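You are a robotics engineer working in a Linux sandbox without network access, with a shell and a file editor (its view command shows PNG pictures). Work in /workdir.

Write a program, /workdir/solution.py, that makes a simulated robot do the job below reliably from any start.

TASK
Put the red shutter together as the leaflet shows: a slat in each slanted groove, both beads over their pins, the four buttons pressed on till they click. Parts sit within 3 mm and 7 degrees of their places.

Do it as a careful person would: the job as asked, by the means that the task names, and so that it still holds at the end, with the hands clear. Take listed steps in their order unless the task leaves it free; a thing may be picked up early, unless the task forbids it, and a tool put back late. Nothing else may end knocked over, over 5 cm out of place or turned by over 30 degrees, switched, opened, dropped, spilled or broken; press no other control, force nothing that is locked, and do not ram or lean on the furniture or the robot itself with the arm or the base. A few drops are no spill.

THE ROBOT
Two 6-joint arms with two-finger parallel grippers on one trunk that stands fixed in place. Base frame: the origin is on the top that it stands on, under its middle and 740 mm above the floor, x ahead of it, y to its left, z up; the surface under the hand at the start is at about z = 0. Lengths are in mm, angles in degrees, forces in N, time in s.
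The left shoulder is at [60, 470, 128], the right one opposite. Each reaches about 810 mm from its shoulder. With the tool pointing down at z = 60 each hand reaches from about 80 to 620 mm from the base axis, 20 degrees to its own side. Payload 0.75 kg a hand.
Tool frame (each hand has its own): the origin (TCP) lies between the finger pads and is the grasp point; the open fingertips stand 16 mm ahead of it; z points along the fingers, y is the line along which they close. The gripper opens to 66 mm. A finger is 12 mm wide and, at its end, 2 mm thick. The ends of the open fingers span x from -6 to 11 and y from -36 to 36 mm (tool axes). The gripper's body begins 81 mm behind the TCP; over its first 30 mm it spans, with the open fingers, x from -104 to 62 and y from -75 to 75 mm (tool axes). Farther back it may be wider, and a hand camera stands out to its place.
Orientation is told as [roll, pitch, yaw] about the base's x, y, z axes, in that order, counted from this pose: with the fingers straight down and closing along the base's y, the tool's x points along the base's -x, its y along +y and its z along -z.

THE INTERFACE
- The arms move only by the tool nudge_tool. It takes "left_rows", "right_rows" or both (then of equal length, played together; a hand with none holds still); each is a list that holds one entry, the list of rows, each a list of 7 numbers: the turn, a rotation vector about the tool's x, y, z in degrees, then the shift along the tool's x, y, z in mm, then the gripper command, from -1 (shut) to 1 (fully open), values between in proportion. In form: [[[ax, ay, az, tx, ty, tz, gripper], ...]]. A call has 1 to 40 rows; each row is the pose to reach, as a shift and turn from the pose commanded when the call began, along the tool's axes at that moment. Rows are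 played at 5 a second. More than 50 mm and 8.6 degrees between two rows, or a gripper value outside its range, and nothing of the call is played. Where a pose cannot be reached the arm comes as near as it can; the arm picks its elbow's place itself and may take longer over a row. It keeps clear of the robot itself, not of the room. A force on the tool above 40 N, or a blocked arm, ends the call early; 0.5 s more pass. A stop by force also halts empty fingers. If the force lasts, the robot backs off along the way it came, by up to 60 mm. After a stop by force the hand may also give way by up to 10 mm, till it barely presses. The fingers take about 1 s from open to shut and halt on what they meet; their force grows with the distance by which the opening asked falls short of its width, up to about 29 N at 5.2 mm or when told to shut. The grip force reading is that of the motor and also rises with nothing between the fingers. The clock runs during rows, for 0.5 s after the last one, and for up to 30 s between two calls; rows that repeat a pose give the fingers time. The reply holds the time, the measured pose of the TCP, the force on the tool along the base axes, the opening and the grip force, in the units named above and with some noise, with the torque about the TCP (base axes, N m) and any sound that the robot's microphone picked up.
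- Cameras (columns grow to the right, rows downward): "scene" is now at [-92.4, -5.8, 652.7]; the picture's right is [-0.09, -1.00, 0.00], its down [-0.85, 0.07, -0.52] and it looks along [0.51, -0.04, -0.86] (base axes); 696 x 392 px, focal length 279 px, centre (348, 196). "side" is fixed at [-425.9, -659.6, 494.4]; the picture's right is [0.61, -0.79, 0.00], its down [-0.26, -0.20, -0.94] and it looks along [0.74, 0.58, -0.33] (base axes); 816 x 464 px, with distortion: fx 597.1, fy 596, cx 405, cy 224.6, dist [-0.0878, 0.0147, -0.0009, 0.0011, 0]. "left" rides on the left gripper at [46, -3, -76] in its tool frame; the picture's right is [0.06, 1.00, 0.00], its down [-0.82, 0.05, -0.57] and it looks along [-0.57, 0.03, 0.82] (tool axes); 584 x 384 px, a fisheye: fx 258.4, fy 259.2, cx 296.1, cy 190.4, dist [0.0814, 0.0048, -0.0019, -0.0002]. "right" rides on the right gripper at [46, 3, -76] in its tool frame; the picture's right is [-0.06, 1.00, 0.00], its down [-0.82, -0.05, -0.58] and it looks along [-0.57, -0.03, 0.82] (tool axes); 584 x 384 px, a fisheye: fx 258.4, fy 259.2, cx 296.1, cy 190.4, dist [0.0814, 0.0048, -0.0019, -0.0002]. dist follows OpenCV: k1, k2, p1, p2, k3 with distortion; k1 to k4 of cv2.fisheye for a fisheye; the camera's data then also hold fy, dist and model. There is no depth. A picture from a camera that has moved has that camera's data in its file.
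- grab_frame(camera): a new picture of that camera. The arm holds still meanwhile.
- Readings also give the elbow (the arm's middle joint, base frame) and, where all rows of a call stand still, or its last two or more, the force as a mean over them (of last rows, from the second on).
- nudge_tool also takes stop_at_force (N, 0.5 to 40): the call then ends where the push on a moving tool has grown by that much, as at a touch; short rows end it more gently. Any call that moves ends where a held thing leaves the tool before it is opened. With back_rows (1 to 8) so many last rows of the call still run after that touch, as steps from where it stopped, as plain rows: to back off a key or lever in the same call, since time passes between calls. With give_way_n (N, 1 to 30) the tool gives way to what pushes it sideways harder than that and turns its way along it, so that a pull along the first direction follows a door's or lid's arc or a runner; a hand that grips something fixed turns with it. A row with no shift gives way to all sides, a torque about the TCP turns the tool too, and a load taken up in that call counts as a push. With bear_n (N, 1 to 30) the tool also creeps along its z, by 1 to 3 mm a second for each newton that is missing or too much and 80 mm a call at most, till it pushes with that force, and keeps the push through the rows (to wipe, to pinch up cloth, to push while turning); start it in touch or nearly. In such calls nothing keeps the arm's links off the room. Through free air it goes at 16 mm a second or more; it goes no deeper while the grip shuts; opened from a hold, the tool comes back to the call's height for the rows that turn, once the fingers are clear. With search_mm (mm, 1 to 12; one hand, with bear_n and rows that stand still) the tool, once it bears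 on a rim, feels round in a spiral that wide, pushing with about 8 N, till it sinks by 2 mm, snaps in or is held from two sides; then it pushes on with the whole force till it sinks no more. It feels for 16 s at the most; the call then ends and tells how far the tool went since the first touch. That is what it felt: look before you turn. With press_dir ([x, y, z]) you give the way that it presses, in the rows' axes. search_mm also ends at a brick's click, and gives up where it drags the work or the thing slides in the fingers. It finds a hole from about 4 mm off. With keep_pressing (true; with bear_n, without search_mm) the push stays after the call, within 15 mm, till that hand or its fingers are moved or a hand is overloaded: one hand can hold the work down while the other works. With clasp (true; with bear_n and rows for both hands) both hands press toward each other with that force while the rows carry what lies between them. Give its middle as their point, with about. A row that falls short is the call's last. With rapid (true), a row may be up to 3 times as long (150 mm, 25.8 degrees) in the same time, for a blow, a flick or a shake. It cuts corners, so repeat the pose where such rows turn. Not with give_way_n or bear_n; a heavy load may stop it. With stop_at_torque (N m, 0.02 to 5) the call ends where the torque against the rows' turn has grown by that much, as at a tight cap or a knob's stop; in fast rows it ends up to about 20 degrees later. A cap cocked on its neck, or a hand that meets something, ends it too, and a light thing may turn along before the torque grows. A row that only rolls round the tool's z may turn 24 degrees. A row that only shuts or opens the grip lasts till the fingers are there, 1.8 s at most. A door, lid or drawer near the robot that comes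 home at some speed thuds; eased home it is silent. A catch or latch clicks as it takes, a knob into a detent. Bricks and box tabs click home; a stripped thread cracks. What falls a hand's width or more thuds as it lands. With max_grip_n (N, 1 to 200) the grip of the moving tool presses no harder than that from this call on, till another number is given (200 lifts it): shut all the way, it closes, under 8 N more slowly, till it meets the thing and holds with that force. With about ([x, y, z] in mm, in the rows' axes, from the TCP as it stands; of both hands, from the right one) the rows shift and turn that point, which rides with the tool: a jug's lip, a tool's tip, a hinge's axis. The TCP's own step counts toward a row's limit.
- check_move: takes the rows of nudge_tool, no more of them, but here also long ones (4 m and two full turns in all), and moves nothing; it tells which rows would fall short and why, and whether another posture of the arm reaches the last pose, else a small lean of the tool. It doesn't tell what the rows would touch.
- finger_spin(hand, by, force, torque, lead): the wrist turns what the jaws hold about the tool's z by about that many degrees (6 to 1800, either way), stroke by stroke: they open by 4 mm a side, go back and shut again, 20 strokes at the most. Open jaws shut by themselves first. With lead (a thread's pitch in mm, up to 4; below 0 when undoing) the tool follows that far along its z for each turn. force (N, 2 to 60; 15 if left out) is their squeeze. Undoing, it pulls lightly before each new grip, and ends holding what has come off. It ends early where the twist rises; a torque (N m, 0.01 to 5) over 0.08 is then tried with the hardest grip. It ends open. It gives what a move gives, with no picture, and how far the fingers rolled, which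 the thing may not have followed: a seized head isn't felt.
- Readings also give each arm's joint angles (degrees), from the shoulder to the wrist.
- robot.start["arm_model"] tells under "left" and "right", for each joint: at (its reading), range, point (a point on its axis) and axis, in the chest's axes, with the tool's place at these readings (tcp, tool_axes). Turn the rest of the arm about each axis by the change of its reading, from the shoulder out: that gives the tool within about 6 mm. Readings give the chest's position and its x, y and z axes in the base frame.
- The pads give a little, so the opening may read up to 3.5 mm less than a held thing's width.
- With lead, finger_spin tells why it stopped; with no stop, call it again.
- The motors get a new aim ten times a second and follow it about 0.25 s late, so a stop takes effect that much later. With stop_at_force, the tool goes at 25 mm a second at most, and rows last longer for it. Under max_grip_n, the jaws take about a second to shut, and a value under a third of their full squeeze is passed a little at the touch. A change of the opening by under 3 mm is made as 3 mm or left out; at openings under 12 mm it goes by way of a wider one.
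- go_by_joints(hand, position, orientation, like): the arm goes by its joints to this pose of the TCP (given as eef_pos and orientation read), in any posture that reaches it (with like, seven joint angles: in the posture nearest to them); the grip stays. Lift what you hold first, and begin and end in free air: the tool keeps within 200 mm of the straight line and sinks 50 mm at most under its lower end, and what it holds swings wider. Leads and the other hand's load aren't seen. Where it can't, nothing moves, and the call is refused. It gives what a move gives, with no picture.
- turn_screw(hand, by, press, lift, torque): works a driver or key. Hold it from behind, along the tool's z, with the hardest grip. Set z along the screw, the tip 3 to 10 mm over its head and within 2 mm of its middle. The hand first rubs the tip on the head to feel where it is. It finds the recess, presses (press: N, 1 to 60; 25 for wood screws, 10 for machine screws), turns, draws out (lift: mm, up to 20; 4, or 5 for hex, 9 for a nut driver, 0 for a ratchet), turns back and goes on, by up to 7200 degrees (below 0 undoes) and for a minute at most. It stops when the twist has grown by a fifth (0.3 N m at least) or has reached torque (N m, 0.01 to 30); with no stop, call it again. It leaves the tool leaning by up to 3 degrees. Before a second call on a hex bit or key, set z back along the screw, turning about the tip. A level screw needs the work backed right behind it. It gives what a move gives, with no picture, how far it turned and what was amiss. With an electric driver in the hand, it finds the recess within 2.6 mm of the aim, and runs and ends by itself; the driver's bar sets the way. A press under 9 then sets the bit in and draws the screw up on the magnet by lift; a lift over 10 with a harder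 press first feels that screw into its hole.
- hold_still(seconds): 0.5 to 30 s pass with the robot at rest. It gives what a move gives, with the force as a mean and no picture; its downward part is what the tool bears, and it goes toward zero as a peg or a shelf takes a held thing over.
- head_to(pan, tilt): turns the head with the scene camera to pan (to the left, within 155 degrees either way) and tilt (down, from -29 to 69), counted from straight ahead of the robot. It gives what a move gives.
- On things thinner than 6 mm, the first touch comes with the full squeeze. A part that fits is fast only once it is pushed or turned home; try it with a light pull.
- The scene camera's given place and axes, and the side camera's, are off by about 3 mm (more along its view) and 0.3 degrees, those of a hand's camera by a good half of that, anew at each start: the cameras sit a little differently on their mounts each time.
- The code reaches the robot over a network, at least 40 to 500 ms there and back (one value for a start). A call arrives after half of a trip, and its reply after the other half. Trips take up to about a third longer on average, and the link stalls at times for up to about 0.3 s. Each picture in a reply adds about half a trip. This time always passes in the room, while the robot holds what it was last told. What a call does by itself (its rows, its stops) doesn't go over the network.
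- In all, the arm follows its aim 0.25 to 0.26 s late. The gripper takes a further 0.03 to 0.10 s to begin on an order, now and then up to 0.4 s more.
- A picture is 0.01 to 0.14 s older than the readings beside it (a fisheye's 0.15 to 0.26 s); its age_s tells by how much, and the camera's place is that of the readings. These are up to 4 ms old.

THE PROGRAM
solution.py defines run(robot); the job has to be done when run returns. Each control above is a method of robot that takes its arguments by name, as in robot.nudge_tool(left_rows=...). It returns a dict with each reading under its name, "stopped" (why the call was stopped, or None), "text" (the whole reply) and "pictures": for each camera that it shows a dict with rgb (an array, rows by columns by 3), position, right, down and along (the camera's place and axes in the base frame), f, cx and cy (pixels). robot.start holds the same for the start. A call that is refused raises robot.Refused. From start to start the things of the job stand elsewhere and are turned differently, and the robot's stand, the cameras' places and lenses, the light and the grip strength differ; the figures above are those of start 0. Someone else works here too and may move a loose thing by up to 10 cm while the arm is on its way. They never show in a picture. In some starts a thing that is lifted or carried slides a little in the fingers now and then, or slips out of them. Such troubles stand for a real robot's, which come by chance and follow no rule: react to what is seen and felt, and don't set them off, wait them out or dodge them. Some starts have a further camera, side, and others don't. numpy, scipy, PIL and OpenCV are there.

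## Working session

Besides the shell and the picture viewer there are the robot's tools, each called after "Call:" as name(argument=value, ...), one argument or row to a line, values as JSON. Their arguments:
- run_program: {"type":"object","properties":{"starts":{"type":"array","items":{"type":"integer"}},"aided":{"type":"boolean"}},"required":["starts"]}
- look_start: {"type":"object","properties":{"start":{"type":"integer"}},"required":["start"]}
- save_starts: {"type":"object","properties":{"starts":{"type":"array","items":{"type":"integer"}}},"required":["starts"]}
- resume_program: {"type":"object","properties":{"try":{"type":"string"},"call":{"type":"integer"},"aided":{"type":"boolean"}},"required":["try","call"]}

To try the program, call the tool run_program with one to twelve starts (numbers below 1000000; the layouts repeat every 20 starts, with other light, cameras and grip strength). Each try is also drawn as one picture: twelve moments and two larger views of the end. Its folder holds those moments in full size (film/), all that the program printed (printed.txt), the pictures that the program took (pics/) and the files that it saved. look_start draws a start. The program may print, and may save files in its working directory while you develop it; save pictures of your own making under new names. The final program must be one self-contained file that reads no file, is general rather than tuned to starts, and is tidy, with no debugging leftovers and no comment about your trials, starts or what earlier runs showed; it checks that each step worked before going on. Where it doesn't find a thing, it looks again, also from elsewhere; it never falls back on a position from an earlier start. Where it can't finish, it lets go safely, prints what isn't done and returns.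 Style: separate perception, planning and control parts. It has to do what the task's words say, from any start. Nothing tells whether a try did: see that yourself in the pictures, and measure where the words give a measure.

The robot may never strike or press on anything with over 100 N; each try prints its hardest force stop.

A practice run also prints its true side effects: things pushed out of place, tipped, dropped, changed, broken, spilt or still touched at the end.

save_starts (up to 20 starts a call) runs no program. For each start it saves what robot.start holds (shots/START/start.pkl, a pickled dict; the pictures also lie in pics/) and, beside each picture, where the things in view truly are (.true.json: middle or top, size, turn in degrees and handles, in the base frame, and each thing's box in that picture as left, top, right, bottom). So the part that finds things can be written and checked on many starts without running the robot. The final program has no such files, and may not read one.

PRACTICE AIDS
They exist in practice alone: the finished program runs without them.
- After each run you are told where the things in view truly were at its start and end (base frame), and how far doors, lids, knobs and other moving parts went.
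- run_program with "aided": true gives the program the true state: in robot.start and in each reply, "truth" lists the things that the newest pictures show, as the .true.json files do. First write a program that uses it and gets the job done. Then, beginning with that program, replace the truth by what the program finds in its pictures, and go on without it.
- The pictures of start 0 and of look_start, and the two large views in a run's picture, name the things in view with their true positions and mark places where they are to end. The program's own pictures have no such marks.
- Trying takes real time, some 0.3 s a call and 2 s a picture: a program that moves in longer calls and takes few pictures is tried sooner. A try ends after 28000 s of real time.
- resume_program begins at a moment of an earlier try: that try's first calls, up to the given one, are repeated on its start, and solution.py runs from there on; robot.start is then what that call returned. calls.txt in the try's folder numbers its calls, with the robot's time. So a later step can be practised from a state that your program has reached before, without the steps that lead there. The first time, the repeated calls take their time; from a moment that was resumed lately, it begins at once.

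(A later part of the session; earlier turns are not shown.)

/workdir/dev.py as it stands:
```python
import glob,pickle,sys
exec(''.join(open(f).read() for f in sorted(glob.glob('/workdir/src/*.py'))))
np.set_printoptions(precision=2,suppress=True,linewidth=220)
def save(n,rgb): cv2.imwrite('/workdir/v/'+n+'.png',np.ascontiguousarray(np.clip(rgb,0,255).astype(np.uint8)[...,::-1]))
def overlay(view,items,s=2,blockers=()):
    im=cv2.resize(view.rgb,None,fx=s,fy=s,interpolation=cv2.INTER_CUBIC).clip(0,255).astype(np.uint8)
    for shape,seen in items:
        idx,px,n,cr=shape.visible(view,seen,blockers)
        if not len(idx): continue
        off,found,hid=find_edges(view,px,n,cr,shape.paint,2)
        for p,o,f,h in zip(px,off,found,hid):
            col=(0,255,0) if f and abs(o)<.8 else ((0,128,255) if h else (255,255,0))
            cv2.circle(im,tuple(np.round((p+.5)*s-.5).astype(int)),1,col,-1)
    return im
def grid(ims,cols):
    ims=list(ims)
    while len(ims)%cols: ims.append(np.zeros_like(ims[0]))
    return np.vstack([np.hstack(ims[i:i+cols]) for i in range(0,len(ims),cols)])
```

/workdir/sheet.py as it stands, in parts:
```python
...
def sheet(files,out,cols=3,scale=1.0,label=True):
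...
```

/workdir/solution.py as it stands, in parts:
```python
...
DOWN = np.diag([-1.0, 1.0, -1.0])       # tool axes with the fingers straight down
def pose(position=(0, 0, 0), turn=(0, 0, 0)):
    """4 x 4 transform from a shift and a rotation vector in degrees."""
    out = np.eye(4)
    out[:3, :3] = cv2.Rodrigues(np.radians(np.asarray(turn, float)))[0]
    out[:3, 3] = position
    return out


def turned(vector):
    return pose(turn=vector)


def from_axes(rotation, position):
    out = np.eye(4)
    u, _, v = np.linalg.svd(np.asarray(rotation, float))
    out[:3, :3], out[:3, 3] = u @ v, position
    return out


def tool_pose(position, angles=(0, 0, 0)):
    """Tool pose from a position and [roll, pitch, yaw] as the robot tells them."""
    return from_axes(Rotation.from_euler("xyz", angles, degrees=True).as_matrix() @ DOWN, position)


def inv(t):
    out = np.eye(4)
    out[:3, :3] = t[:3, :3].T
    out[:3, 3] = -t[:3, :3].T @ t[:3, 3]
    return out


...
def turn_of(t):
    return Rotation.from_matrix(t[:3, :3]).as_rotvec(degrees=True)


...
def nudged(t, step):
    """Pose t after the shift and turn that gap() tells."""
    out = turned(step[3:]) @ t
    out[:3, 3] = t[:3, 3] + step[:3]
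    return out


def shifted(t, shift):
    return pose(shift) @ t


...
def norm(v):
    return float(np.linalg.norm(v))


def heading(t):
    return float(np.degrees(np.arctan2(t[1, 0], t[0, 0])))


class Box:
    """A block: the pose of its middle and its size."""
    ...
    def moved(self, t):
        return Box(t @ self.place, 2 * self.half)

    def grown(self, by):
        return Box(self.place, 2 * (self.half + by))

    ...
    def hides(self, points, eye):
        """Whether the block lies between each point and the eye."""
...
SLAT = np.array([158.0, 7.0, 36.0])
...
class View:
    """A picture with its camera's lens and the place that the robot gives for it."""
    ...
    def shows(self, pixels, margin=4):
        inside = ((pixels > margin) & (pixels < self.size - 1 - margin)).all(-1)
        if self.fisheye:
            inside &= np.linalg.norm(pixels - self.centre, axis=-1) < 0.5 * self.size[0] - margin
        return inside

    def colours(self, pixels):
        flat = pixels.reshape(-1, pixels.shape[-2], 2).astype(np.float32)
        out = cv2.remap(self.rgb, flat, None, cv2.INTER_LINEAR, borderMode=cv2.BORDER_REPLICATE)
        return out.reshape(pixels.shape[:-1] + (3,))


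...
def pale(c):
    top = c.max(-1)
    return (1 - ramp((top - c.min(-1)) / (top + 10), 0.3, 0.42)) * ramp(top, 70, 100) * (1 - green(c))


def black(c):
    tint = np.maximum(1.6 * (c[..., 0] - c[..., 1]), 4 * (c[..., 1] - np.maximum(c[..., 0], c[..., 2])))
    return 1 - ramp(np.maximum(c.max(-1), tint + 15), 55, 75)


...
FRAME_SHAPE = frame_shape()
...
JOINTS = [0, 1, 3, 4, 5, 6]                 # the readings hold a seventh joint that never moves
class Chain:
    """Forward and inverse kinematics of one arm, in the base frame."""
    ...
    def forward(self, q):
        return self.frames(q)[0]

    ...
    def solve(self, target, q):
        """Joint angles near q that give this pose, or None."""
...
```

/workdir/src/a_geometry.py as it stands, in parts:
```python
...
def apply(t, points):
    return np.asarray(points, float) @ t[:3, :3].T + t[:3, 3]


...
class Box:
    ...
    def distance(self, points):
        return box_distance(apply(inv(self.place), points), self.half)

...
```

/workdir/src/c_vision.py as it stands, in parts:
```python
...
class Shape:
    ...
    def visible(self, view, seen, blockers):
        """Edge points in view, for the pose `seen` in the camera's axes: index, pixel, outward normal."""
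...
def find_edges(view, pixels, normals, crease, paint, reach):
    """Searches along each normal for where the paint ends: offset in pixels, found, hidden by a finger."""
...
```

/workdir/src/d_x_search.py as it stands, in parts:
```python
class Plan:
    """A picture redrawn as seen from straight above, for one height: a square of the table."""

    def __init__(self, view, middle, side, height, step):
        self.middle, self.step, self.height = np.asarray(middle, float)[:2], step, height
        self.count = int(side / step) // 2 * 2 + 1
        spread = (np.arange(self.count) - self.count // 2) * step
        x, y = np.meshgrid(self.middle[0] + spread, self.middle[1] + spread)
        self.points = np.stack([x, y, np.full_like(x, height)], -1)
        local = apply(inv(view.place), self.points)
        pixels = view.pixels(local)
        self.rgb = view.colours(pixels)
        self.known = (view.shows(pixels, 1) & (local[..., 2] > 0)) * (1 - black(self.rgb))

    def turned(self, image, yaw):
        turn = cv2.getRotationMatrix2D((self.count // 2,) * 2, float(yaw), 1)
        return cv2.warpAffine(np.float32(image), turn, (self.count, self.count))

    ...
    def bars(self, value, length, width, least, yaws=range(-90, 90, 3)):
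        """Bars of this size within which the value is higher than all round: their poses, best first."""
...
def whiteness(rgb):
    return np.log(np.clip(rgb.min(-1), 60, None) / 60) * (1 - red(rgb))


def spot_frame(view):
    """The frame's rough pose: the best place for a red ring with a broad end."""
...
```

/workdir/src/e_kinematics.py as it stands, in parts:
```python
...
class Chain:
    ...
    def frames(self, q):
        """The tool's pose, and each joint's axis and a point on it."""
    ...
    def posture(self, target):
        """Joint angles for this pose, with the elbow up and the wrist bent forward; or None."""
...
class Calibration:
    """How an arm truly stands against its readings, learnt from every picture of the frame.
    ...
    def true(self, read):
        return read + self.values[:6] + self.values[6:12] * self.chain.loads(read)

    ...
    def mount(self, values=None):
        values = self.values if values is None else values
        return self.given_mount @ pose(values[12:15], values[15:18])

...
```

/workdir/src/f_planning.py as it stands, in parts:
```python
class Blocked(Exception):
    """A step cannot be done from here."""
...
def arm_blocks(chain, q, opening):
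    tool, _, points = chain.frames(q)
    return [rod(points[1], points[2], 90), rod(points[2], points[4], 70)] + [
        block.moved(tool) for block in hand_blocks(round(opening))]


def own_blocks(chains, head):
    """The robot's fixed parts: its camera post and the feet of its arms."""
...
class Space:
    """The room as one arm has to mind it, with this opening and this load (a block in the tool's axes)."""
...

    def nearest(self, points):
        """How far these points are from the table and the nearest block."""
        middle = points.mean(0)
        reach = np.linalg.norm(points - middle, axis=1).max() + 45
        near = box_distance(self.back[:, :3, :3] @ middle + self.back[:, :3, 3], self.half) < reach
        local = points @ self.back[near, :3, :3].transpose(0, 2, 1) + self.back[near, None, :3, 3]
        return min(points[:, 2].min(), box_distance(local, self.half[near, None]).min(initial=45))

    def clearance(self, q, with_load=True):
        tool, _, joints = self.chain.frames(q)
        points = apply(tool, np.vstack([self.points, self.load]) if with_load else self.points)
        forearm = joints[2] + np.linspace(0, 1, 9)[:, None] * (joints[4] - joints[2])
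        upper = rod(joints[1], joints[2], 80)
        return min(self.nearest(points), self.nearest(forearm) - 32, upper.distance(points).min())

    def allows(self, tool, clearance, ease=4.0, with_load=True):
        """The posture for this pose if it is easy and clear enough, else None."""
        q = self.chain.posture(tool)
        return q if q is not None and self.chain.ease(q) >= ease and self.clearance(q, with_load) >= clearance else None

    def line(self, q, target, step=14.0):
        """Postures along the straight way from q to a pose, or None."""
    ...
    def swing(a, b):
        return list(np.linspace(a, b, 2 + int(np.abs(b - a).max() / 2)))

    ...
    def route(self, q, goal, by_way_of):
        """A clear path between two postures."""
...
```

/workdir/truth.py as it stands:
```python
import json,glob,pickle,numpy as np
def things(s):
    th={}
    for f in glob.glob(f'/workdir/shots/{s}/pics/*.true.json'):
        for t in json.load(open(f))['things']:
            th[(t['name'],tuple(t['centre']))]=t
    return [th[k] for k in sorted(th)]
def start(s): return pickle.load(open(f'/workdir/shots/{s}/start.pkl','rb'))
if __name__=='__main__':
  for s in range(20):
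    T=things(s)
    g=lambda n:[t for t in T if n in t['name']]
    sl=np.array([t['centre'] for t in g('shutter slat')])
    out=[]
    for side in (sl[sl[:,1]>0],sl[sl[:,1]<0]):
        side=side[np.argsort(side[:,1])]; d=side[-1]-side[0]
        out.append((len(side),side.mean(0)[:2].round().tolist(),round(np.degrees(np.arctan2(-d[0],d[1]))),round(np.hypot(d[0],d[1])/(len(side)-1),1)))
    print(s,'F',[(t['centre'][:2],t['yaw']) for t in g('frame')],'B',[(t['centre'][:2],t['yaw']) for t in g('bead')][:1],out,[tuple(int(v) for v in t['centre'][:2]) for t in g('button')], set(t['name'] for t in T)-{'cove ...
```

```bash
cd /workdir && cat > src/g_arm.py <<'E'

# ============================== control ==============================

class Link:
    """The robot, with its newest readings."""

    def __init__(self, robot):
        self.robot, self.reading, self.clicks = robot, dict(robot.start), 0
        self.chest = from_axes(np.array(robot.start["chest axes"]).T, robot.start["chest position"])

    def call(self, name, **arguments):
        try:
            reply = getattr(self.robot, name)(**arguments)
        except self.robot.Refused as refusal:
            raise Blocked(str(refusal)) from refusal
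        self.reading.update(reply)
        self.clicks += "click" in reply["text"].lower()
        return reply

    def picture(self, camera):
        return View(self.call("grab_frame", camera=camera)["pictures"][camera])


class Friction:
    """How far each joint's aim has to lead it, from its load and the way it moves; learnt as the arm lands."""

    USUAL = np.array([[0, 0.14, 0, 0], [-0.1, 0.2, -0.15, 0.09], [-0.1, 0.2, -0.1, 0.03],
                      [0, 0.15, -0.2, 0], [0.05, 0.17, -0.2, 0], [0, 0.17, 0, 0]])
    SPREAD, NOISE = np.array([0.08, 0.08, 0.03, 0.03]), 0.1

    def __init__(self):
        self.factors = self.USUAL.copy()
        self.doubt = np.tile(np.diag(self.SPREAD ** 2), (6, 1, 1))

    @staticmethod
    def terms(loads, way):
        return np.stack([np.ones(6), way, loads, way * np.abs(loads)], 1)

    def lead(self, loads, way):
        return (self.factors * self.terms(loads, way)).sum(1)

    def learn(self, loads, way, lead):
        surprise = np.clip(lead - self.lead(loads, way), -0.3, 0.3)
        for j, terms in enumerate(self.terms(loads, way)):
            if way[j]:
                self.doubt[j, :2, :2] += np.eye(2) * 0.012 ** 2
                gain = self.doubt[j] @ terms / (terms @ self.doubt[j] @ terms + self.NOISE ** 2)
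                self.factors[j] += gain * surprise[j]
                self.doubt[j] -= np.outer(gain, terms @ self.doubt[j])


class Arm:
    """One arm. It is told true joint angles and poses, and turns them into aims for its soft joints."""

    def __init__(self, link, side):
        self.link, self.side = link, side
        self.chain = Chain(link.reading["arm_model"][side], link.chest)
        self.aim, self.aim_known = self.read(), False
        self.calibration = Calibration(self.chain, inv(self.aim) @ View(link.robot.start["pictures"][side]).place)
        self.friction = Friction()
        self.opening, self.part, self.held = self.width(), None, None

    def value(self, name):
        return self.link.reading[f"{self.side}_{name}"]

    def read(self):
        return tool_pose(self.value("eef_pos"), self.value("orientation"))

    def width(self):
        return self.value("width")

    def gap(self):
        return max(self.opening, self.width())

    def read_joints(self, tool=None):
        rough = np.array(self.value("joint angles"))[JOINTS]
        exact = self.chain.solve(self.read() if tool is None else tool, rough)
        return rough if exact is None or np.abs(exact - rough).max() > 3 else exact

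    def joints(self):
        return self.calibration.true(self.read_joints())

    def place(self):
        return self.chain.forward(self.joints())

    def look(self):
        view = self.link.picture(self.side)
        view.joints = self.read_joints(view.place @ inv(self.calibration.given_mount))
        self.locate(view)
        return view

    def locate(self, view):
        view.tool = self.chain.forward(self.calibration.true(view.joints))
        view.place = view.tool @ self.calibration.mount()

    def aim_for(self, true, way):
        read = self.calibration.read(true)
        return self.chain.forward(read + self.friction.lead(self.chain.loads(read), way))

    def renew_aim(self):
        """Sets the aim afresh to where the arm is; for free air."""
        aim = self.aim_for(self.joints(), np.zeros(6))
        angles = Rotation.from_matrix(aim[:3, :3] @ DOWN).as_euler("xyz", degrees=True)
        self.link.call("go_by_joints", hand=self.side, position=aim[:3, 3].tolist(), orientation=angles.tolist(),
                       like=list(self.value("joint angles")))
        self.aim, self.aim_known = aim, True

    def play(self, aims, **options):
        """Plays these aims, one a row. Tells whether all of them were played."""
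        grip = float(np.clip(self.opening / 33 - 1, -1, 1))
        for first in range(0, len(aims), 40):
            steps = [inv(self.aim) @ aim for aim in aims[first:first + 40]]
            rows = [[*turn_of(step).tolist(), *step[:3, 3].tolist(), grip] for step in steps]
            reply = self.link.call("nudge_tool", **{f"{self.side}_rows": [rows]}, **options)
            self.aim = self.aim @ steps[-1]
            if reply["stopped"] or "short by" in reply["text"]:
                self.aim, self.aim_known = self.aim_for(self.joints(), np.zeros(6)), False
                return False
        return True

    def paced(self, path, pace):
        """The path cut into rows of at most so many millimetres, with a gentle start and end."""
        poses = [self.chain.forward(q) for q in path]
        steps = np.array([gap(a, b) for a, b in zip(poses, poses[1:])])
        costs = np.maximum(np.linalg.norm(steps[:, :3], axis=1) / pace, np.linalg.norm(steps[:, 3:], axis=1) / 6.5)
        marks = np.r_[0, np.cumsum(costs + 1e-6)]
        shares = np.r_[0.5, np.ones(int(np.ceil(max(marks[-1] - 1.1, 0)))), 0.4, 0.2]
        stops = np.r_[0, np.cumsum(shares)] / shares.sum() * marks[-1]
        return np.stack([np.interp(stops, marks, joint) for joint in np.transpose(path)], 1)

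    def follow(self, path, pace=38.0, free=True, **options):
        """Goes along a path of postures, each joint's aim leading it by its friction."""
        rows = self.paced(path, pace)
        changes = np.diff(rows, axis=0)
        moves = np.abs(changes).sum(0) > 0.07
        ways = np.sign(changes) * moves
        aims = [self.aim_for(q, way) for q, way in zip([rows[0], *rows[1:], rows[-1]], [ways[0], *ways, ways[-1]])]
        done = self.play(aims, **options)
        if done and free:
            read, loads = self.read_joints(), self.chain.loads(rows[-1])
            slid = np.abs(rows[-1] - rows[max(-5, -len(rows))]) > 0.5
            aimed = self.chain.solve(self.aim, read)
            if self.aim_known and aimed is not None:
                self.friction.learn(loads, ways[-1] * slid, aimed - read)
        return done

    def grip(self, opening, rows=2):
        self.opening = opening
        self.play([self.aim] * rows)

E
cat > src/h_bench.py <<'E'

class Part:
    """A loose part: its kind, where it was last seen, and the seat that it has been put in."""

    def __init__(self, kind, place):
        self.kind, self.place, self.seat = kind, place, None

    def block(self):
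        return Box(self.place, SIZES[self.kind])


SIZES = {"slat": SLAT, "bead": BEAD, "button": BUTTON}
SHAPES = {"slat": SLAT_SHAPE, "bead": BEAD_SHAPE}


def fit_in(view, shape, place, spread, reaches, blockers=(), pivot=None):
    """Fits a shape from a guess in the base frame; the spread counts along the guess's own axes."""
    back = inv(view.place)
    fit = fit_shape(view, shape, back @ place, spread, reaches, back @ (place if pivot is None else pivot),
                    [block.moved(back) for block in blockers])
    fit.place = view.place @ fit.seen
    return fit


def facing(place, toward):
    """The part's pose or its half turn about z, whichever has its x nearer to this direction."""
    return place if place[:3, 0] @ toward >= 0 else place @ turned((0, 0, 180))


def grasp(along, up, lean):
    """The tool in a part's axes: fingers across its y, leaning so that they point toward its +x."""
    return pose((along, 0, up), (0, -lean, 0)) @ tool_pose((0, 0, 0))


class Job:
    def __init__(self, robot):
        self.link = Link(robot)
        self.arms = [Arm(self.link, side) for side in ("left", "right")]
        self.parts, self.stands = [], []
        view = View(robot.start["pictures"]["scene"])
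        self.own = own_blocks([arm.chain for arm in self.arms], view.place[:3, 3])
        rough = spot_frame(view)[1]
        fit = fit_in(view, FRAME_SHAPE, rough, [6, 6, 3, 0.4, 0.4, 2], (5, 3, 2))
        self.first_frame = self.frame = pose((*fit.place[:2, 3], 0), (0, 0, heading(fit.place)))
        self.leaflet = Box(self.frame @ shifted(LEAFLET.place, Y * 50), 2 * LEAFLET.half + Y * 160)

    def other(self, arm):
        return self.arms[arm is self.arms[0]]

    def space(self, arm, opening=None, without=(), partner=True):
        other = self.other(arm)
        blocks = self.own + self.stands + [self.leaflet] + [b.moved(self.frame) for b in FRAME_BLOCKS + PINS]
        blocks += [p.block() for p in self.parts if p not in without and p is not arm.part and p is not other.part]
        if partner:
            blocks += arm_blocks(other.chain, other.joints(), other.gap())
        load = Box(arm.held, SIZES[arm.part.kind]) if arm.part else None
        return Space(arm.chain, blocks, arm.gap() if opening is None else opening, load)

    def rest(self, arm, out=130, ahead=150, height=230):
        side = np.sign(arm.chain.shoulder[1])
        return arm.chain.posture(tool_pose(arm.chain.shoulder * [1, 1, 0] + [ahead + 60, side * (out - 130), height]))

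    def go(self, arm, target):
        goal = arm.chain.posture(target) if np.shape(target) == (4, 4) else target
        if goal is None:
            raise Blocked("out of reach")
        if not arm.aim_known:
            arm.renew_aim()
        if not arm.follow(self.space(arm).route(arm.joints(), goal, [self.rest(arm)])):
            raise Blocked("the arm was stopped on its way")

    def straight(self, arm, *targets, pace=10.0, **options):
        path, space = [arm.joints()], self.space(arm)
        for target in targets:
            leg = space.line(path[-1], target)
            if leg is None:
                raise Blocked("out of reach")
            path += leg[1:]
        return arm.follow(path, pace, **options)

    def settle(self, arm, target, within=0.8):
        for _ in range(3):
            error = gap(arm.place(), target)
            if norm(error[:3]) < within and norm(error[3:]) < 0.5 * within:
                return
            self.straight(arm, target)

    def blockers(self, view, arm, without=None):
        out = [p.block().grown(0.8) for p in self.parts if p is not without and p is not arm.part and p is not self.other(arm).part]
        if arm.part and arm.part is not without:
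            out.append(Box(view.tool @ arm.held, SIZES[arm.part.kind]).grown(2))
        return out

    def see_frame(self, arm, view):
        """The frame's pose as this picture has it; the arm's calibration learns from it."""
        count = len(arm.calibration.sightings)
        spread, reaches = ([6, 6, 6, 4, 4, 4], (30, 22, 15, 10, 6, 4, 3, 2)) if count < 3 else ([3, 3, 3, 1, 1, 1], (10, 6, 4, 3, 2))
        fit = fit_in(view, FRAME_SHAPE, self.frame, spread, reaches, self.blockers(view, arm), view.place)
        if fit.share < 0.55 or fit.count < 60:
            return None
        arm.calibration.learn(view.joints, fit, self.first_frame)
        arm.locate(view)
        self.frame = nudged(self.first_frame, arm.calibration.values[18:])
        return view.place @ fit.seen

    def calibrate(self, arm):
        side = np.sign(arm.chain.shoulder[1])
        for x, y, z, roll, pitch, yaw in ((-50, 130, 190, 0, 0, -30), (-70, 90, 130, -25, 0, 0), (-80, 140, 140, 0, -25, -80),
                                          (-20, 170, 130, 10, 20, 10), (-130, 110, 140, -15, -20, -20)):
            tool = self.frame @ tool_pose((x, side * y, z), (side * roll, pitch, side * yaw))
            if self.space(arm).allows(tool, 25) is not None:
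                self.go(arm, tool)
                self.see_frame(arm, arm.look())

    def survey(self):
        view = self.link.picture("scene")
        fit = fit_in(view, FRAME_SHAPE, self.frame, [6, 6, 4, 0.4, 0.4, 1], (5, 3, 2), pivot=view.place)
        view.place = self.frame @ inv(fit.seen)
        for side in (1, -1):
            plan = Plan(view, (370, side * 350), 560, COMB_FLOOR + SLAT[2], 2)
            for score, place in plan.bars(whiteness(plan.rgb), 158, 7, 0.33)[:5 if side > 0 else 4]:
                self.parts.append(Part("slat", facing(place, X) @ pose((0, 0, -SLAT[2] / 2))))
E
cat > hooks.py <<'E'

# ---- dev hooks
import pickle,time
np.set_printoptions(precision=2,suppress=True,linewidth=200)
LOG=[]
def note(*a): LOG.append(a)
_call=Link.call
def call(self,name,**k):
    self.n=getattr(self,'n',0)+1
    r=_call(self,name,**k)
    extra=[l for l in r['text'].split('\n') if not l.startswith(('clock','left_','right_','chest','head pan'))] if name!='grab_frame' else []
    if extra or r.get('stopped'): print('  [%d]'%self.n,name,r.get('stopped'),' | '.join(extra)[:300])
    note('call',self.n,name,k,{a:b for a,b in r.items() if a not in('pictures','text','truth')}); return r
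Link.call=call
_pic=Link.picture
def picture(self,camera):
    v=_pic(self,camera); v.n=self.n; v.camera=camera; return v
Link.picture=picture
_fit=fit_shape
def fit_shape(view,shape,seen,spread,reaches=(8,5,3,2),pivot=None,blockers=()):
    f=_fit(view,shape,seen,spread,reaches,pivot,blockers)
    name=[k for k,v in globals().items() if v is shape and k.endswith('SHAPE')]
    note('fit',getattr(view,'n',0),getattr(view,'camera','scene'),name[0] if name else '?',seen,spread,reaches,pivot,[(b.place,2*b.half) for b in blockers],f.seen,f.count,f.share,view.place.copy(),getattr(view,'joints',None),f.covariance)
    return f
_learn=Friction.learn
def learn(self,loads,way,lead):
    note('land',id(self),loads,way,lead,self.lead(loads,way)); _learn(self,loads,way,lead)
Friction.learn=learn
def dump(): pickle.dump(LOG,open('log.pkl','wb'))
E
cat > exp6.py <<'E'
def run(robot):
    try: go(robot)
    finally: dump()
def go(robot):
    J=Job(robot); L,R=J.arms
    for a in J.arms: J.go(a,J.rest(a))
    J.calibrate(R); print(R.calibration.values.reshape(4,6)); J.go(R,J.rest(R)); J.survey()
    slats=sorted([p for p in J.parts if p.place[1,3]<0],key=lambda p:-p.place[1,3])
    for k,p in enumerate(slats):
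        g=grasp(-32,14,0); R.opening=26
        for i in range(3):
            J.go(R,p.place@pose((0,0,50))@g); v=R.look()
            f=fit_in(v,SLAT_SHAPE,p.place,[6,4,1,1,.5,2],(12,8,5,3,2),J.blockers(v,R,p)); d=gap(p.place,f.place); p.place=f.place
            print('slat',k,f.count,round(f.share,2),d,p.place[:3,3])
            if norm(d[:3])<5: break
        J.straight(R,p.place@pose((0,0,25))@g,p.place@g); print(' at',gap(p.place@g,R.place()))
        R.grip(0); R.part=p; R.held=inv(g); print(' w',R.width(),R.value('grasp_force'))
        J.straight(R,R.place()@pose((0,0,-45)))
        J.go(R,J.frame@GROOVES[k]@pose((0,0,55))@inv(R.held))
        for h in (48,16):
            v=R.look(); F=J.see_frame(R,v)
            f=fit_in(v,SLAT_SHAPE,v.tool@R.held,[3,2,3,.2,2,.4],(12,8,5,3,2)); R.held=inv(v.tool)@f.place
            G=F@GROOVES[k]; e=inv(G)@f.place
            print(' held',f.count,round(f.share,2),gap(inv(g),R.held),'in groove',e[:3,3],turn_of(e))
            if h==48: J.settle(R,G@pose((0,0,h))@inv(R.held))
            else: J.straight(R,G@pose((0,0,h))@inv(R.held),pace=4,free=False)
            e=inv(G)@R.place()@R.held; print('  now',e[:3,3],turn_of(e),R.value('wrist_force'))
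        v=R.look(); F=J.see_frame(R,v)
        f=fit_in(v,SLAT_SHAPE,v.tool@R.held,[3,2,3,.2,2,.4],(12,8,5,3,2)); e=inv(F@GROOVES[k])@f.place;print(' down',f.count,round(f.share,2),e[:3,3],turn_of(e))
        R.grip(16); R.part=None; p.place=G
        J.straight(R,R.place()@pose((0,0,-45))); R.grip(66)
        v=R.look(); F=J.see_frame(R,v)
        f=fit_in(v,SLAT_SHAPE,F@GROOVES[k],[1,2,4,2,2,.5],(12,8,5,3,2),J.blockers(v,R,p)+[b.moved(F).grown(-1) for b in FRAME_BLOCKS[2:]]); e=inv(F@GROOVES[k])@f.place;print(' seated',f.count,round(f.share,2),e[:3,3],turn_of(e))
    print(R.calibration.values.reshape(4,6))
E
cat src/*.py hooks.py exp6.py > solution.py && python3 -c "import solution"
```

```text
(no output)
```

Call:
run_program(
  starts=[0],
)

```text
start 0: the program crashed; ended at 1 s after 1 calls; force stops 0; side effects: none; picture: runs/008_start0/film.png
truly, at the start (base frame, mm): shutter slat middle [424.0, 436.0, 24.0], turned -90.0 degrees; shutter slat middle [417.0, 403.0, 24.0], turned -90.0 degrees; shutter slat middle [409.0, 370.0, 24.0], turned -90.0 degrees; shutter slat middle [402.0, 337.0, 24.0], turned -90.0 degrees; shutter slat middle [394.0, 303.0, 24.0], turned -90.0 degrees; shutter slat middle [385.0, -241.0, 24.0], turned -90.0 degrees; shutter slat middle [397.0, -273.0, 24.0], turned -90.0 degrees; shutter slat middle [409.0, -304.0, 24.0], turned -90.0 degrees; shutter slat middle [421.0, -336.0, 24.0], turned -90.0 degrees; cover bead middle [194.0, 43.0, 17.0], turned -90.0 degrees; cover bead middle [243.0, 43.0, 17.0], turned -90.0 degrees; wooden button middle [138.0, 19.0, 8.0], turned -72.0 degrees; wooden button middle [197.0, 277.0, 8.0], turned 110.0 degrees; wooden button middle [83.0, -58.0, 8.0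], turned -146.0 degrees; wooden button middle [138.0, -336.0, 8.0], turned -172.0 degrees; slat comb middle [403.0, -288.0, 9.0], turned -69.0 degrees
truly, at the end (base frame, mm): shutter slat middle [424.0, 436.0, 24.0], turned -90.0 degrees; shutter slat middle [417.0, 403.0, 24.0], turned -90.0 degrees; shutter slat middle [409.0, 370.0, 24.0], turned -90.0 degrees; shutter slat middle [402.0, 337.0, 24.0], turned -90.0 degrees; shutter slat middle [394.0, 303.0, 24.0], turned -90.0 degrees; shutter slat middle [385.0, -241.0, 24.0], turned -90.0 degrees; shutter slat middle [397.0, -273.0, 24.0], turned -90.0 degrees; shutter slat middle [409.0, -304.0, 24.0], turned -90.0 degrees; shutter slat middle [421.0, -336.0, 24.0], turned -90.0 degrees; cover bead middle [194.0, 43.0, 17.0], turned -90.0 degrees; cover bead middle [243.0, 43.0, 17.0], turned -90.0 degrees; wooden button middle [138.0, 19.0, 8.0], turned -72.0 degrees; wooden button middle [197.0, 277.0, 8.0], turned 110.0 degrees; wooden button middle [83.0, -58.0, 8.0], turned -146.0 degrees; wooden button middle [138.0, -336.0, 8.0], turned -172.0 degrees; slat comb middle [403.0, -288.0, 9.0], turned -69.0 degrees
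Traceback (most recent call last):
  File "solution.py", line 985, in run
    try: go(robot)
         ~~^^^^^^^
  File "solution.py", line 989, in go
    for a in J.arms: J.go(a,J.rest(a))
                     ~~~~^^^^^^^^^^^^^
  File "solution.py", line 901, in go
    if not arm.follow(self.space(arm).route(arm.joints(), goal, [self.rest(arm)])):
                      ~~~~~~~~~~~~~~~~~~~~~^^^^^^^^^^^^^^^^^^^^^^^^^^^^^^^^^^^^^^
  File "solution.py", line 681, in route
    raise Blocked("no clear way for the arm")
<run_path>.Blocked: no clear way for the arm
```

```bash
cd /workdir && wc -l src/* && cat >> dev.py <<'E'
class FakeRobot:
    class Refused(Exception): pass
    def __init__(s,k):
        import truth; s.start=truth.start(k)
E
cat > t9.py <<'E'
from dev import *
J=Job(FakeRobot(0))
for a in J.arms:
    sp=J.space(a); q=a.joints(); g=J.rest(a); print(q,g,sp.clearance(q),sp.clearance(g))
    tool,_,j=a.chain.frames(g); pts=apply(tool,sp.points); print(sp.nearest(pts),rod(j[1],j[2],80).distance(pts).min(), sp.nearest(j[2]+np.linspace(0,1,9)[:,None]*(j[4]-j[2])))
    print([round(sp.clearance(p)) for p in sp.swing(q,g)])
E
python3 t9.py
```

```text
    6 src/00_head.py
  115 src/a_geometry.py
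   25 src/b_parts.py
  175 src/c_vision.py
   34 src/d_shapes.py
   68 src/d_x_search.py
  134 src/e_kinematics.py
  125 src/f_planning.py
  150 src/g_arm.py
  122 src/h_bench.py
  954 total
[ 36.11 -10.91  81.71   0.15 109.9   36.  ] [ -0.01 -28.3  116.53   0.    91.81  -0.06] 13.0 13.0
45.0 151.34742072894898 45.0
[13, 13, 13, 13, 13, 13, 13, 13, 13, 13, 13, 13, 13, 13, 13, 13, 13, 13, 13, 13]
[ 0.02 -3.73 99.14 -0.2  85.44 -0.  ] [  0.01 -28.29 116.54   0.    91.81  -0.03] 13.0 13.0
45.0 151.36286261509912 45.0
[13, 13, 13, 13, 13, 13, 13, 13, 13, 13, 13, 13, 13, 13]
```

```bash
cd /workdir && python3 - <<'E'
p='/workdir/src/f_planning.py'; s=open(p).read()
s=s.replace('def nearest(self, points):','def nearest(self, points, most=45.0):').replace('.max() + 45','.max() + most').replace('initial=45','initial=most').replace('self.nearest(forearm) - 32','self.nearest(forearm, 77) - 32')
open(p,'w').write(s)
E
cat src/*.py hooks.py exp6.py > solution.py && python3 t9.py
```

```text
[ 36.11 -10.91  81.71   0.15 109.9   36.  ] [ -0.01 -28.3  116.53   0.    91.81  -0.06] 45.0 45.0
45.0 151.34742072894898 45.0
[45, 45, 45, 45, 45, 45, 45, 45, 45, 45, 45, 45, 45, 45, 45, 45, 45, 45, 45, 45]
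[ 0.02 -3.73 99.14 -0.2  85.44 -0.  ] [  0.01 -28.29 116.54   0.    91.81  -0.03] 45.0 45.0
45.0 151.36286261509912 45.0
[45, 45, 45, 45, 45, 45, 45, 45, 45, 45, 45, 45, 45, 45]
```

Call:
run_program(
  starts=[0],
)

```text
start 0: the program crashed; ended at 37 s after 16 calls; force stops 0; side effects: none; picture: runs/009_start0/film.png
truly, at the start (base frame, mm): shutter slat middle [424.0, 436.0, 24.0], turned -90.0 degrees; shutter slat middle [417.0, 403.0, 24.0], turned -90.0 degrees; shutter slat middle [409.0, 370.0, 24.0], turned -90.0 degrees; shutter slat middle [402.0, 337.0, 24.0], turned -90.0 degrees; shutter slat middle [394.0, 303.0, 24.0], turned -90.0 degrees; shutter slat middle [385.0, -241.0, 24.0], turned -90.0 degrees; shutter slat middle [397.0, -273.0, 24.0], turned -90.0 degrees; shutter slat middle [409.0, -304.0, 24.0], turned -90.0 degrees; shutter slat middle [421.0, -336.0, 24.0], turned -90.0 degrees; cover bead middle [194.0, 43.0, 17.0], turned -90.0 degrees; cover bead middle [243.0, 43.0, 17.0], turned -90.0 degrees; wooden button middle [138.0, 19.0, 8.0], turned -72.0 degrees; wooden button middle [197.0, 277.0, 8.0], turned 110.0 degrees; wooden button middle [83.0, -58.0, 8.0], turned -146.0 degrees; wooden button middle [138.0, -336.0, 8.0], turned -172.0 degrees; slat comb middle [403.0, -288.0, 9.0], turned -69.0 degrees
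truly, at the end (base frame, mm): shutter slat middle [424.0, 436.0, 24.0], turned -90.0 degrees; shutter slat middle [417.0, 403.0, 24.0], turned -90.0 degrees; shutter slat middle [409.0, 370.0, 24.0], turned -90.0 degrees; shutter slat middle [402.0, 337.0, 24.0], turned -90.0 degrees; shutter slat middle [394.0, 303.0, 24.0], turned -90.0 degrees; shutter slat middle [385.0, -241.0, 24.0], turned -90.0 degrees; shutter slat middle [397.0, -273.0, 24.0], turned -90.0 degrees; shutter slat middle [409.0, -304.0, 24.0], turned -90.0 degrees; shutter slat middle [421.0, -336.0, 24.0], turned -90.0 degrees; cover bead middle [194.0, 43.0, 17.0], turned -90.0 degrees; cover bead middle [243.0, 43.0, 17.0], turned -90.0 degrees; wooden button middle [138.0, 19.0, 8.0], turned -72.0 degrees; wooden button middle [197.0, 277.0, 8.0], turned 110.0 degrees; wooden button middle [83.0, -58.0, 8.0], turned -146.0 degrees; wooden button middle [138.0, -336.0, 8.0], turned -172.0 degrees; slat comb middle [409.0, 370.0, 9.0], turned -103.0 degrees
  [2] nudge_tool None left joints allow a turn about the tool's z of: [170.0, -170.0]
  [4] nudge_tool None right joints allow a turn about the tool's z of: [170.0, -170.0]
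  [5] nudge_tool None right joints allow a turn about the tool's z of: [150.0, -190.0]
  [7] nudge_tool None right joints allow a turn about the tool's z of: [130.0, -210.0]
  [9] nudge_tool None right joints allow a turn about the tool's z of: [210.0, -130.0]
  [11] nudge_tool None right joints allow a turn about the tool's z of: [120.0, -220.0]
  [13] nudge_tool None right joints allow a turn about the tool's z of: [130.0, -220.0]
[[-1.29 -0.61  0.45  3.32 -0.04 -1.76]
 [ 0.    0.05 -0.07  0.03  0.3   0.  ]
 [ 1.06 -0.62 -1.53  0.05 -0.03 -0.05]
 [ 2.21  3.51  0.05 -0.    0.    0.  ]]
  [15] nudge_tool None right joints allow a turn about the tool's z of: [170.0, -170.0]
Traceback (most recent call last):
  File "solution.py", line 985, in run
    try: go(robot)
         ~~^^^^^^^
  File "solution.py", line 995, in go
    J.go(R,p.place@pose((0,0,50))@g); v=R.look()
    ~~~~^^^^^^^^^^^^^^^^^^^^^^^^^^^^
  File "solution.py", line 898, in go
    raise Blocked("out of reach")
<run_path>.Blocked: out of reach
```

```bash
cd /workdir && ls runs/009_start0/pics/ && cat runs/009_start0/pics/*16_scene.json runs/009_start0/pics/*5_scene.json 2>/dev/null | head -c 600; cat >> dev.py <<'E'
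import json,os
def rundir(r): return sorted(glob.glob('/workdir/runs/%03d_*'%r))[0] if isinstance(r,int) else '/workdir/runs/'+r
def loadlog(r): return pickle.load(open(rundir(r)+'/log.pkl','rb'))
def loadview(r,n,cam=None):
    f=glob.glob(rundir(r)+'/pics/%03d_%s.png'%(n,cam or '*'))[0]
    d=json.load(open(f[:-4]+'.json')); d['rgb']=cv2.imread(f)[...,::-1]
    return View(d)
E
cat > t9.py <<'E'
from dev import *
L=loadlog(9)
for l in L:
    if l[0]=='fit': print(l[1:4],l[10],l[11])
E
python3 t9.py
```

```text
000_left.json
000_left.png
000_right.json
000_right.png
000_scene.json
000_scene.png
000_side.json
000_side.png
008_right.json
008_right.png
010_right.json
010_right.png
013_right.json
013_right.png
016_right.json
016_right.png
018_right.json
018_right.png
021_scene.json
021_scene.png
(0, 'scene', 'FRAME_SHAPE') 695 0.9455782312925171
(6, 'right', 'FRAME_SHAPE') 446 0.9632829373650108
(8, 'right', 'FRAME_SHAPE') 486 0.9548133595284872
(10, 'right', 'FRAME_SHAPE') 527 0.9616788321167883
(12, 'right', 'FRAME_SHAPE') 263 0.942652329749104
(14, 'right', 'FRAME_SHAPE') 465 0.9029126213592233
(16, 'scene', 'FRAME_SHAPE') 701 0.9396782841823056
```

```bash
cd /workdir && python3 - <<'E'
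p='dev.py'; s=open(p).read()
s=s[:s.index('def loadview')]+'''def picfiles(r): return [f for f in sorted(glob.glob(rundir(r)+'/pics/*.png'),key=lambda f:int(os.path.basename(f).split('_')[0])) if not os.path.basename(f).startswith('000')]
def loadview(r,n):
    f=picfiles(r)[n]
    d=json.load(open(f[:-4]+'.json')); d['rgb']=cv2.imread(f)[...,::-1]
    return View(d)
def showfits(r,ns,s=1.5,cols=3,name='a',crop=None):
    L=loadlog(r); ims=[]
    for n in ns:
        v=loadview(r,n); im=cv2.resize(v.rgb,None,fx=s,fy=s,interpolation=cv2.INTER_CUBIC).clip(0,255).astype(np.uint8)
        for l in L:
            if l[0]=='fit' and l[1]==n and l[3] in globals():
                shape=globals()[l[3]]; idx,px,nr,cr=shape.visible(v,l[9],[Box(a,b) for a,b in l[8]])
                if not len(idx): continue
                off,found,hid=find_edges(v,px,nr,cr,shape.paint,2)
                for p,o,f,h in zip(px,off,found,hid):
                    col=(0,255,0) if f and abs(o)<.8 else ((0,128,255) if h else (255,255,0))
                    cv2.circle(im,tuple(np.round((p+.5)*s-.5).astype(int)),1,col,-1)
        if crop: im=im[int(crop[1]*s):int(crop[3]*s),int(crop[0]*s):int(crop[2]*s)].copy()
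        cv2.putText(im,str(n),(5,18),0,.6,(0,255,255),2); ims.append(im)
    h=max(i.shape[0] for i in ims); w=max(i.shape[1] for i in ims)
    save(name,grid([np.pad(i,((0,h-i.shape[0]),(0,w-i.shape[1]),(0,0))) for i in ims],cols))
'''
open(p,'w').write(s)
p='hooks.py'; s=open(p).read()
s=s.replace("v=_pic(self,camera); v.n=self.n;","v=_pic(self,camera); self.p=getattr(self,'p',-1)+1; v.n=self.p; note('pic',v.n,self.n);").replace("getattr(view,'n',0)","getattr(view,'n',-1)")
s=s.replace("'head pan'))]","'head pan')) and 'joints allow' not in l]")
s+='''def run(robot):
    import traceback
    try: go(robot)
    except Exception: print(traceback.format_exc()[-900:])
    finally: dump()
'''
open(p,'w').write(s)
s=open('exp6.py').read(); open('exp6.py','w').write(s[s.index('def go'):])
E
cat > t9.py <<'E'
from dev import *
v=loadview(9,5)
for side in (1,-1):
    plan = Plan(v, (370, side * 350), 560, COMB_FLOOR + SLAT[2], 2)
    for score, place in plan.bars(whiteness(plan.rgb), 158, 7, 0.33): print(side,score,place[:3,3],heading(place))
save('a',cv2.resize(v.rgb,None,fx=1.5,fy=1.5))
E
python3 t9.py
```

```text
1 0.7080894 [398.81 331.61  42.  ] -12.0
1 0.65714717 [405.87 364.87  42.  ] -12.0
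1 0.640436 [412.94 398.12  42.  ] -12.0
1 0.5638336 [391.74 298.35  42.  ] -12.0
1 0.4614309 [558.69  95.23  42.  ] 66.0
1 0.46131998 [423.93 430.55  42.  ] -12.0
-1 0.72160375 [ 378.54 -243.89   42.  ] 21.0
-1 0.7187107 [ 395.18 -276.07   42.  ] 21.0
-1 0.69664973 [ 406.64 -305.94   42.  ] 21.0
-1 0.39873397 [ 629.75 -161.82   42.  ] -84.0
-1 0.38198262 [ 615.99 -183.51   42.  ] -12.0
-1 0.3643213 [ 421.41 -338.83   42.  ] 21.0
```

View /workdir/v/a.png

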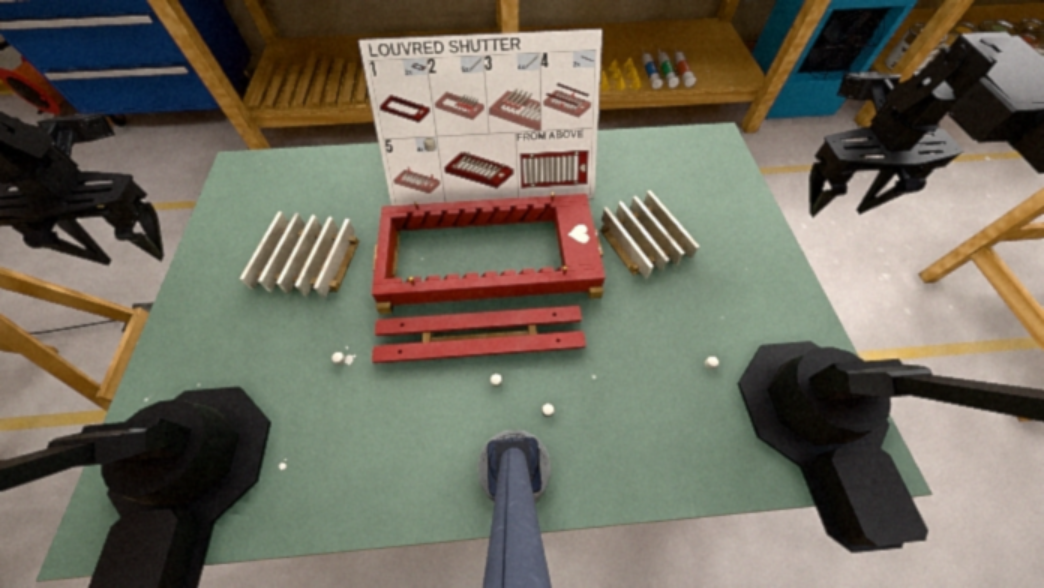

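```bash
cd /workdir && python3 - <<'E'
p='src/d_x_search.py'; s=open(p).read()
s=s.replace("def __init__(self, view, middle, side, height, step):","def __init__(self, view, middle, side, height, step, ignored=()):")
s=s.replace('''(1 - black(self.rgb))
''','''(1 - black(self.rgb))
        floor = view.place[:3, 3] + (self.points - view.place[:3, 3]) * view.place[2, 3] / (view.place[2, 3] - height)
        for block in ignored:
            self.known[block.hides(floor, view.place[:3, 3])] = 0
''')
s+='''

def spot_leaflet(view, frame):
    """The leaflet, which stands behind the frame: a block round the best place for a pale sheet."""
    shifts, half = np.arange(-500, 501, 5.0), int(LEAFLET.half[1] / 5)
    y, z = np.meshgrid(shifts, np.linspace(-70, 145, 30))
    pixels = view.pixels(apply(inv(view.place) @ frame @ LEAFLET.place, np.stack([0 * y, y, z], -1)))
    shown = view.shows(pixels)
    profile = (pale(view.colours(pixels)) * shown).sum(0) / (shown.sum(0) + 1)
    window = np.r_[-np.ones(8), np.ones(8), np.full(2 * half - 15, 0.3), np.ones(8), -np.ones(8)]
    shift = shifts[np.convolve(profile, window, "same").argmax()]
    return Box(frame @ shifted(LEAFLET.place, Y * shift), 2 * LEAFLET.half + Y * 20)
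'''
open(p,'w').write(s)
p='src/h_bench.py'; s=open(p).read()
s=s.replace('''        for side in (1, -1):
            plan = Plan(view, (370, side * 350), 560, COMB_FLOOR + SLAT[2], 2)''','''        self.leaflet = spot_leaflet(view, self.frame)
        fixed = [block.moved(self.frame).grown(4) for block in FRAME_BLOCKS] + [self.leaflet]
        for side in (1, -1):
            plan = Plan(view, (370, side * 350), 560, COMB_FLOOR + SLAT[2], 2, fixed)''').replace("158, 7, 0.33)","158, 7, 0.25)")
open(p,'w').write(s)
E
cat > t9.py <<'E'
from dev import *
import truth
for k in range(20):
    J=Job(FakeRobot(k)); v=View(J.link.reading['pictures']['scene']); print(k,(inv(J.frame)@spot_leaflet(v,J.frame).place)[1,3],end='; ')
E
python3 t9.py; cat src/*.py hooks.py exp6.py > solution.py
```

```text
0 -15.000000000000002; 1 105.0; 2 60.0; 3 -19.999999999999986; 4 -29.999999999999986; 5 -45.000000000000014; 6 -10.0; 7 15.0; 8 15.0; 9 -10.000000000000004; 10 -5.0000000000000036; 11 5.0; 12 5.000000000000014; 13 30.0; 14 -5.0; 15 35.0; 16 -40.0; 17 5.0; 18 20.000000000000007; 19 -55.0; 
```

Call:
run_program(
  starts=[0],
)

```text
start 0: the program ran to its end; ended at 150 s after 70 calls; force stops 0; side effects: none; picture: runs/010_start0/film.png
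truly, at the start (base frame, mm): shutter slat middle [424.0, 436.0, 24.0], turned -90.0 degrees; shutter slat middle [417.0, 403.0, 24.0], turned -90.0 degrees; shutter slat middle [409.0, 370.0, 24.0], turned -90.0 degrees; shutter slat middle [402.0, 337.0, 24.0], turned -90.0 degrees; shutter slat middle [394.0, 303.0, 24.0], turned -90.0 degrees; shutter slat middle [385.0, -241.0, 24.0], turned -90.0 degrees; shutter slat middle [397.0, -273.0, 24.0], turned -90.0 degrees; shutter slat middle [409.0, -304.0, 24.0], turned -90.0 degrees; shutter slat middle [421.0, -336.0, 24.0], turned -90.0 degrees; cover bead middle [194.0, 43.0, 17.0], turned -90.0 degrees; cover bead middle [243.0, 43.0, 17.0], turned -90.0 degrees; wooden button middle [138.0, 19.0, 8.0], turned -72.0 degrees; wooden button middle [197.0, 277.0, 8.0], turned 110.0 degrees; wooden button middle [83.0, -58.0, 8.0], turned -146.0 degrees; wooden button middle [138.0, -336.0, 8.0], turned -172.0 degrees; slat comb middle [403.0, -288.0, 9.0], turned -69.0 degrees
truly, at the end (base frame, mm): shutter slat middle [424.0, 436.0, 24.0], turned -90.0 degrees; shutter slat middle [417.0, 403.0, 24.0], turned -90.0 degrees; shutter slat middle [409.0, 370.0, 24.0], turned -90.0 degrees; shutter slat middle [402.0, 337.0, 24.0], turned -90.0 degrees; shutter slat middle [394.0, 303.0, 24.0], turned -90.0 degrees; shutter slat middle [390.0, -88.0, 32.0], turned 90.0 degrees; shutter slat middle [390.0, -55.0, 32.0], turned 90.0 degrees; shutter slat middle [390.0, -22.0, 32.0], turned 90.0 degrees; shutter slat middle [422.0, -337.0, 24.0], turned 157.0 degrees; cover bead middle [194.0, 43.0, 17.0], turned -90.0 degrees; cover bead middle [243.0, 43.0, 17.0], turned -90.0 degrees; wooden button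 middle [138.0, 19.0, 8.0], turned -72.0 degrees; wooden button middle [197.0, 277.0, 8.0], turned 110.0 degrees; wooden button middle [83.0, -58.0, 8.0], turned -146.0 degrees; wooden button middle [138.0, -336.0, 8.0], turned -172.0 degrees; slat comb middle [403.0, -290.0, 9.0], turned -69.0 degrees
 0.57 55.65] [ 0.03 -0.32 -0.09]
  now [-0.56 -0.26 48.31] [-0.1   0.16 -0.16] [-2.9, -2.4, -1.2]
 held 63 0.88 [ 0.95 -0.95 -0.72 -0.   -0.44 -0.02] in groove [-0.66  0.16 48.58] [-0.08  0.17 -0.21]
  now [ 0.68 -0.14 16.47] [ 0.01 -0.14 -0.34] [-4.8, -5.3, 1.5]
 down 53 0.82 [ 0.77  0.21 15.92] [ 0.01 -0.86 -0.27]
 seated 62 0.9 [ 0.23  0.04 -0.93] [-0.05  1.2  -0.09]
slat 1 82 0.99 [ 0.42  0.39 -0.36  0.    0.03 -0.04] [ 398.61 -272.37   23.64]
 at [ 0.62  0.71  1.06  0.09 -0.05 -0.  ]
 w 5.9 28.8
 held 60 0.83 [ 0.93 -0.9   0.26 -0.   -0.44  0.01] in groove [ 0.    0.18 54.67] [ 0.23 -0.44 -0.05]
  now [-0.65  0.09 47.96] [ 0.15  0.12 -0.2 ] [-3.7, -2.4, -2.9]
 held 64 0.89 [ 0.95 -0.97  0.55 -0.   -0.55  0.03] in groove [-0.55  0.43 47.96] [ 0.21  0.03 -0.23]
  now [ 0.37 -0.03 16.42] [ 0.03 -0.01 -0.09] [-5.5, -6.7, 1.6]
 down 55 0.85 [ 0.56  0.27 16.51] [ 0.02 -0.24 -0.05]
 seated 64 0.85 [-0.   -0.1  -1.04] [ 0.    1.11 -0.05]
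slat 2 80 0.98 [-0.09  0.13 -0.46 -0.01  0.04  0.04] [ 410.29 -304.38   23.54]
 at [ 0.2   0.26  0.35  0.18 -0.02  0.41]
 w 5.9 29.3
 held 56 0.77 [-0.   -0.95  0.25 -0.   -0.5   0.03] in groove [-0.67 -0.36 56.33] [ 0.27 -0.36 -0.07]
  now [ 0.59  0.53 49.28] [ 0.09 -0.11 -0.26] [4.4, 3.1, -2.8]
 held 59 0.83 [ 0.   -0.98  0.07 -0.   -0.63 -0.02] in groove [ 0.47  0.86 49.79] [ 0.14 -0.22 -0.16]
  now [ 0.11 -0.18 15.95] [-0.01 -0.08 -0.13] [-5.7, -7.5, 1.6]
 down 55 0.83 [ 0.29  0.35 15.92] [-0.07 -0.21 -0.12]
 seated 59 0.84 [-0.07 -0.14 -1.71] [0.04 0.8  0.05]
slat 3 47 0.69 [-1.71  0.46 -0.17  0.99  0.32  0.48] [ 423.44 -336.94   23.83]
direct cause of the following exception:

Traceback (most recent call last):
  File "solution.py", line 1003, in run
    try: go(robot)
         ~~^^^^^^^
  File "solution.py", line 1018, in go
    J.straight(R,p.place@pose((0,0,25))@g,p.place@g); print(' at',gap(p.place@g,R.place()))
    ~~~~~~~~~~^^^^^^^^^^^^^^^^^^^^^^^^^^^^^^^^^^^^^^
  File "solution.py", line 926, in straight
    return arm.follow(path, pace, **options)
           ~~~~~~~~~~^^^^^^^^^^^^^^^^^^^^^^^
  File "solution.py", line 835, in follow
    done = self.play(aims, **options)
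  File "solution.py", line 811, in play
    reply = self.link.call("nudge_tool", **{f"{self.side}_rows": [rows]}, **options)
  File "solution.py", line 981, in call
    r=_call(self,name,**k)
  File "solution.py", line 712, in call
    raise Blocked(str(refusal)) from refusal
<run_path>.Blocked: row 1 steps farther than a row can; nothing moved
```

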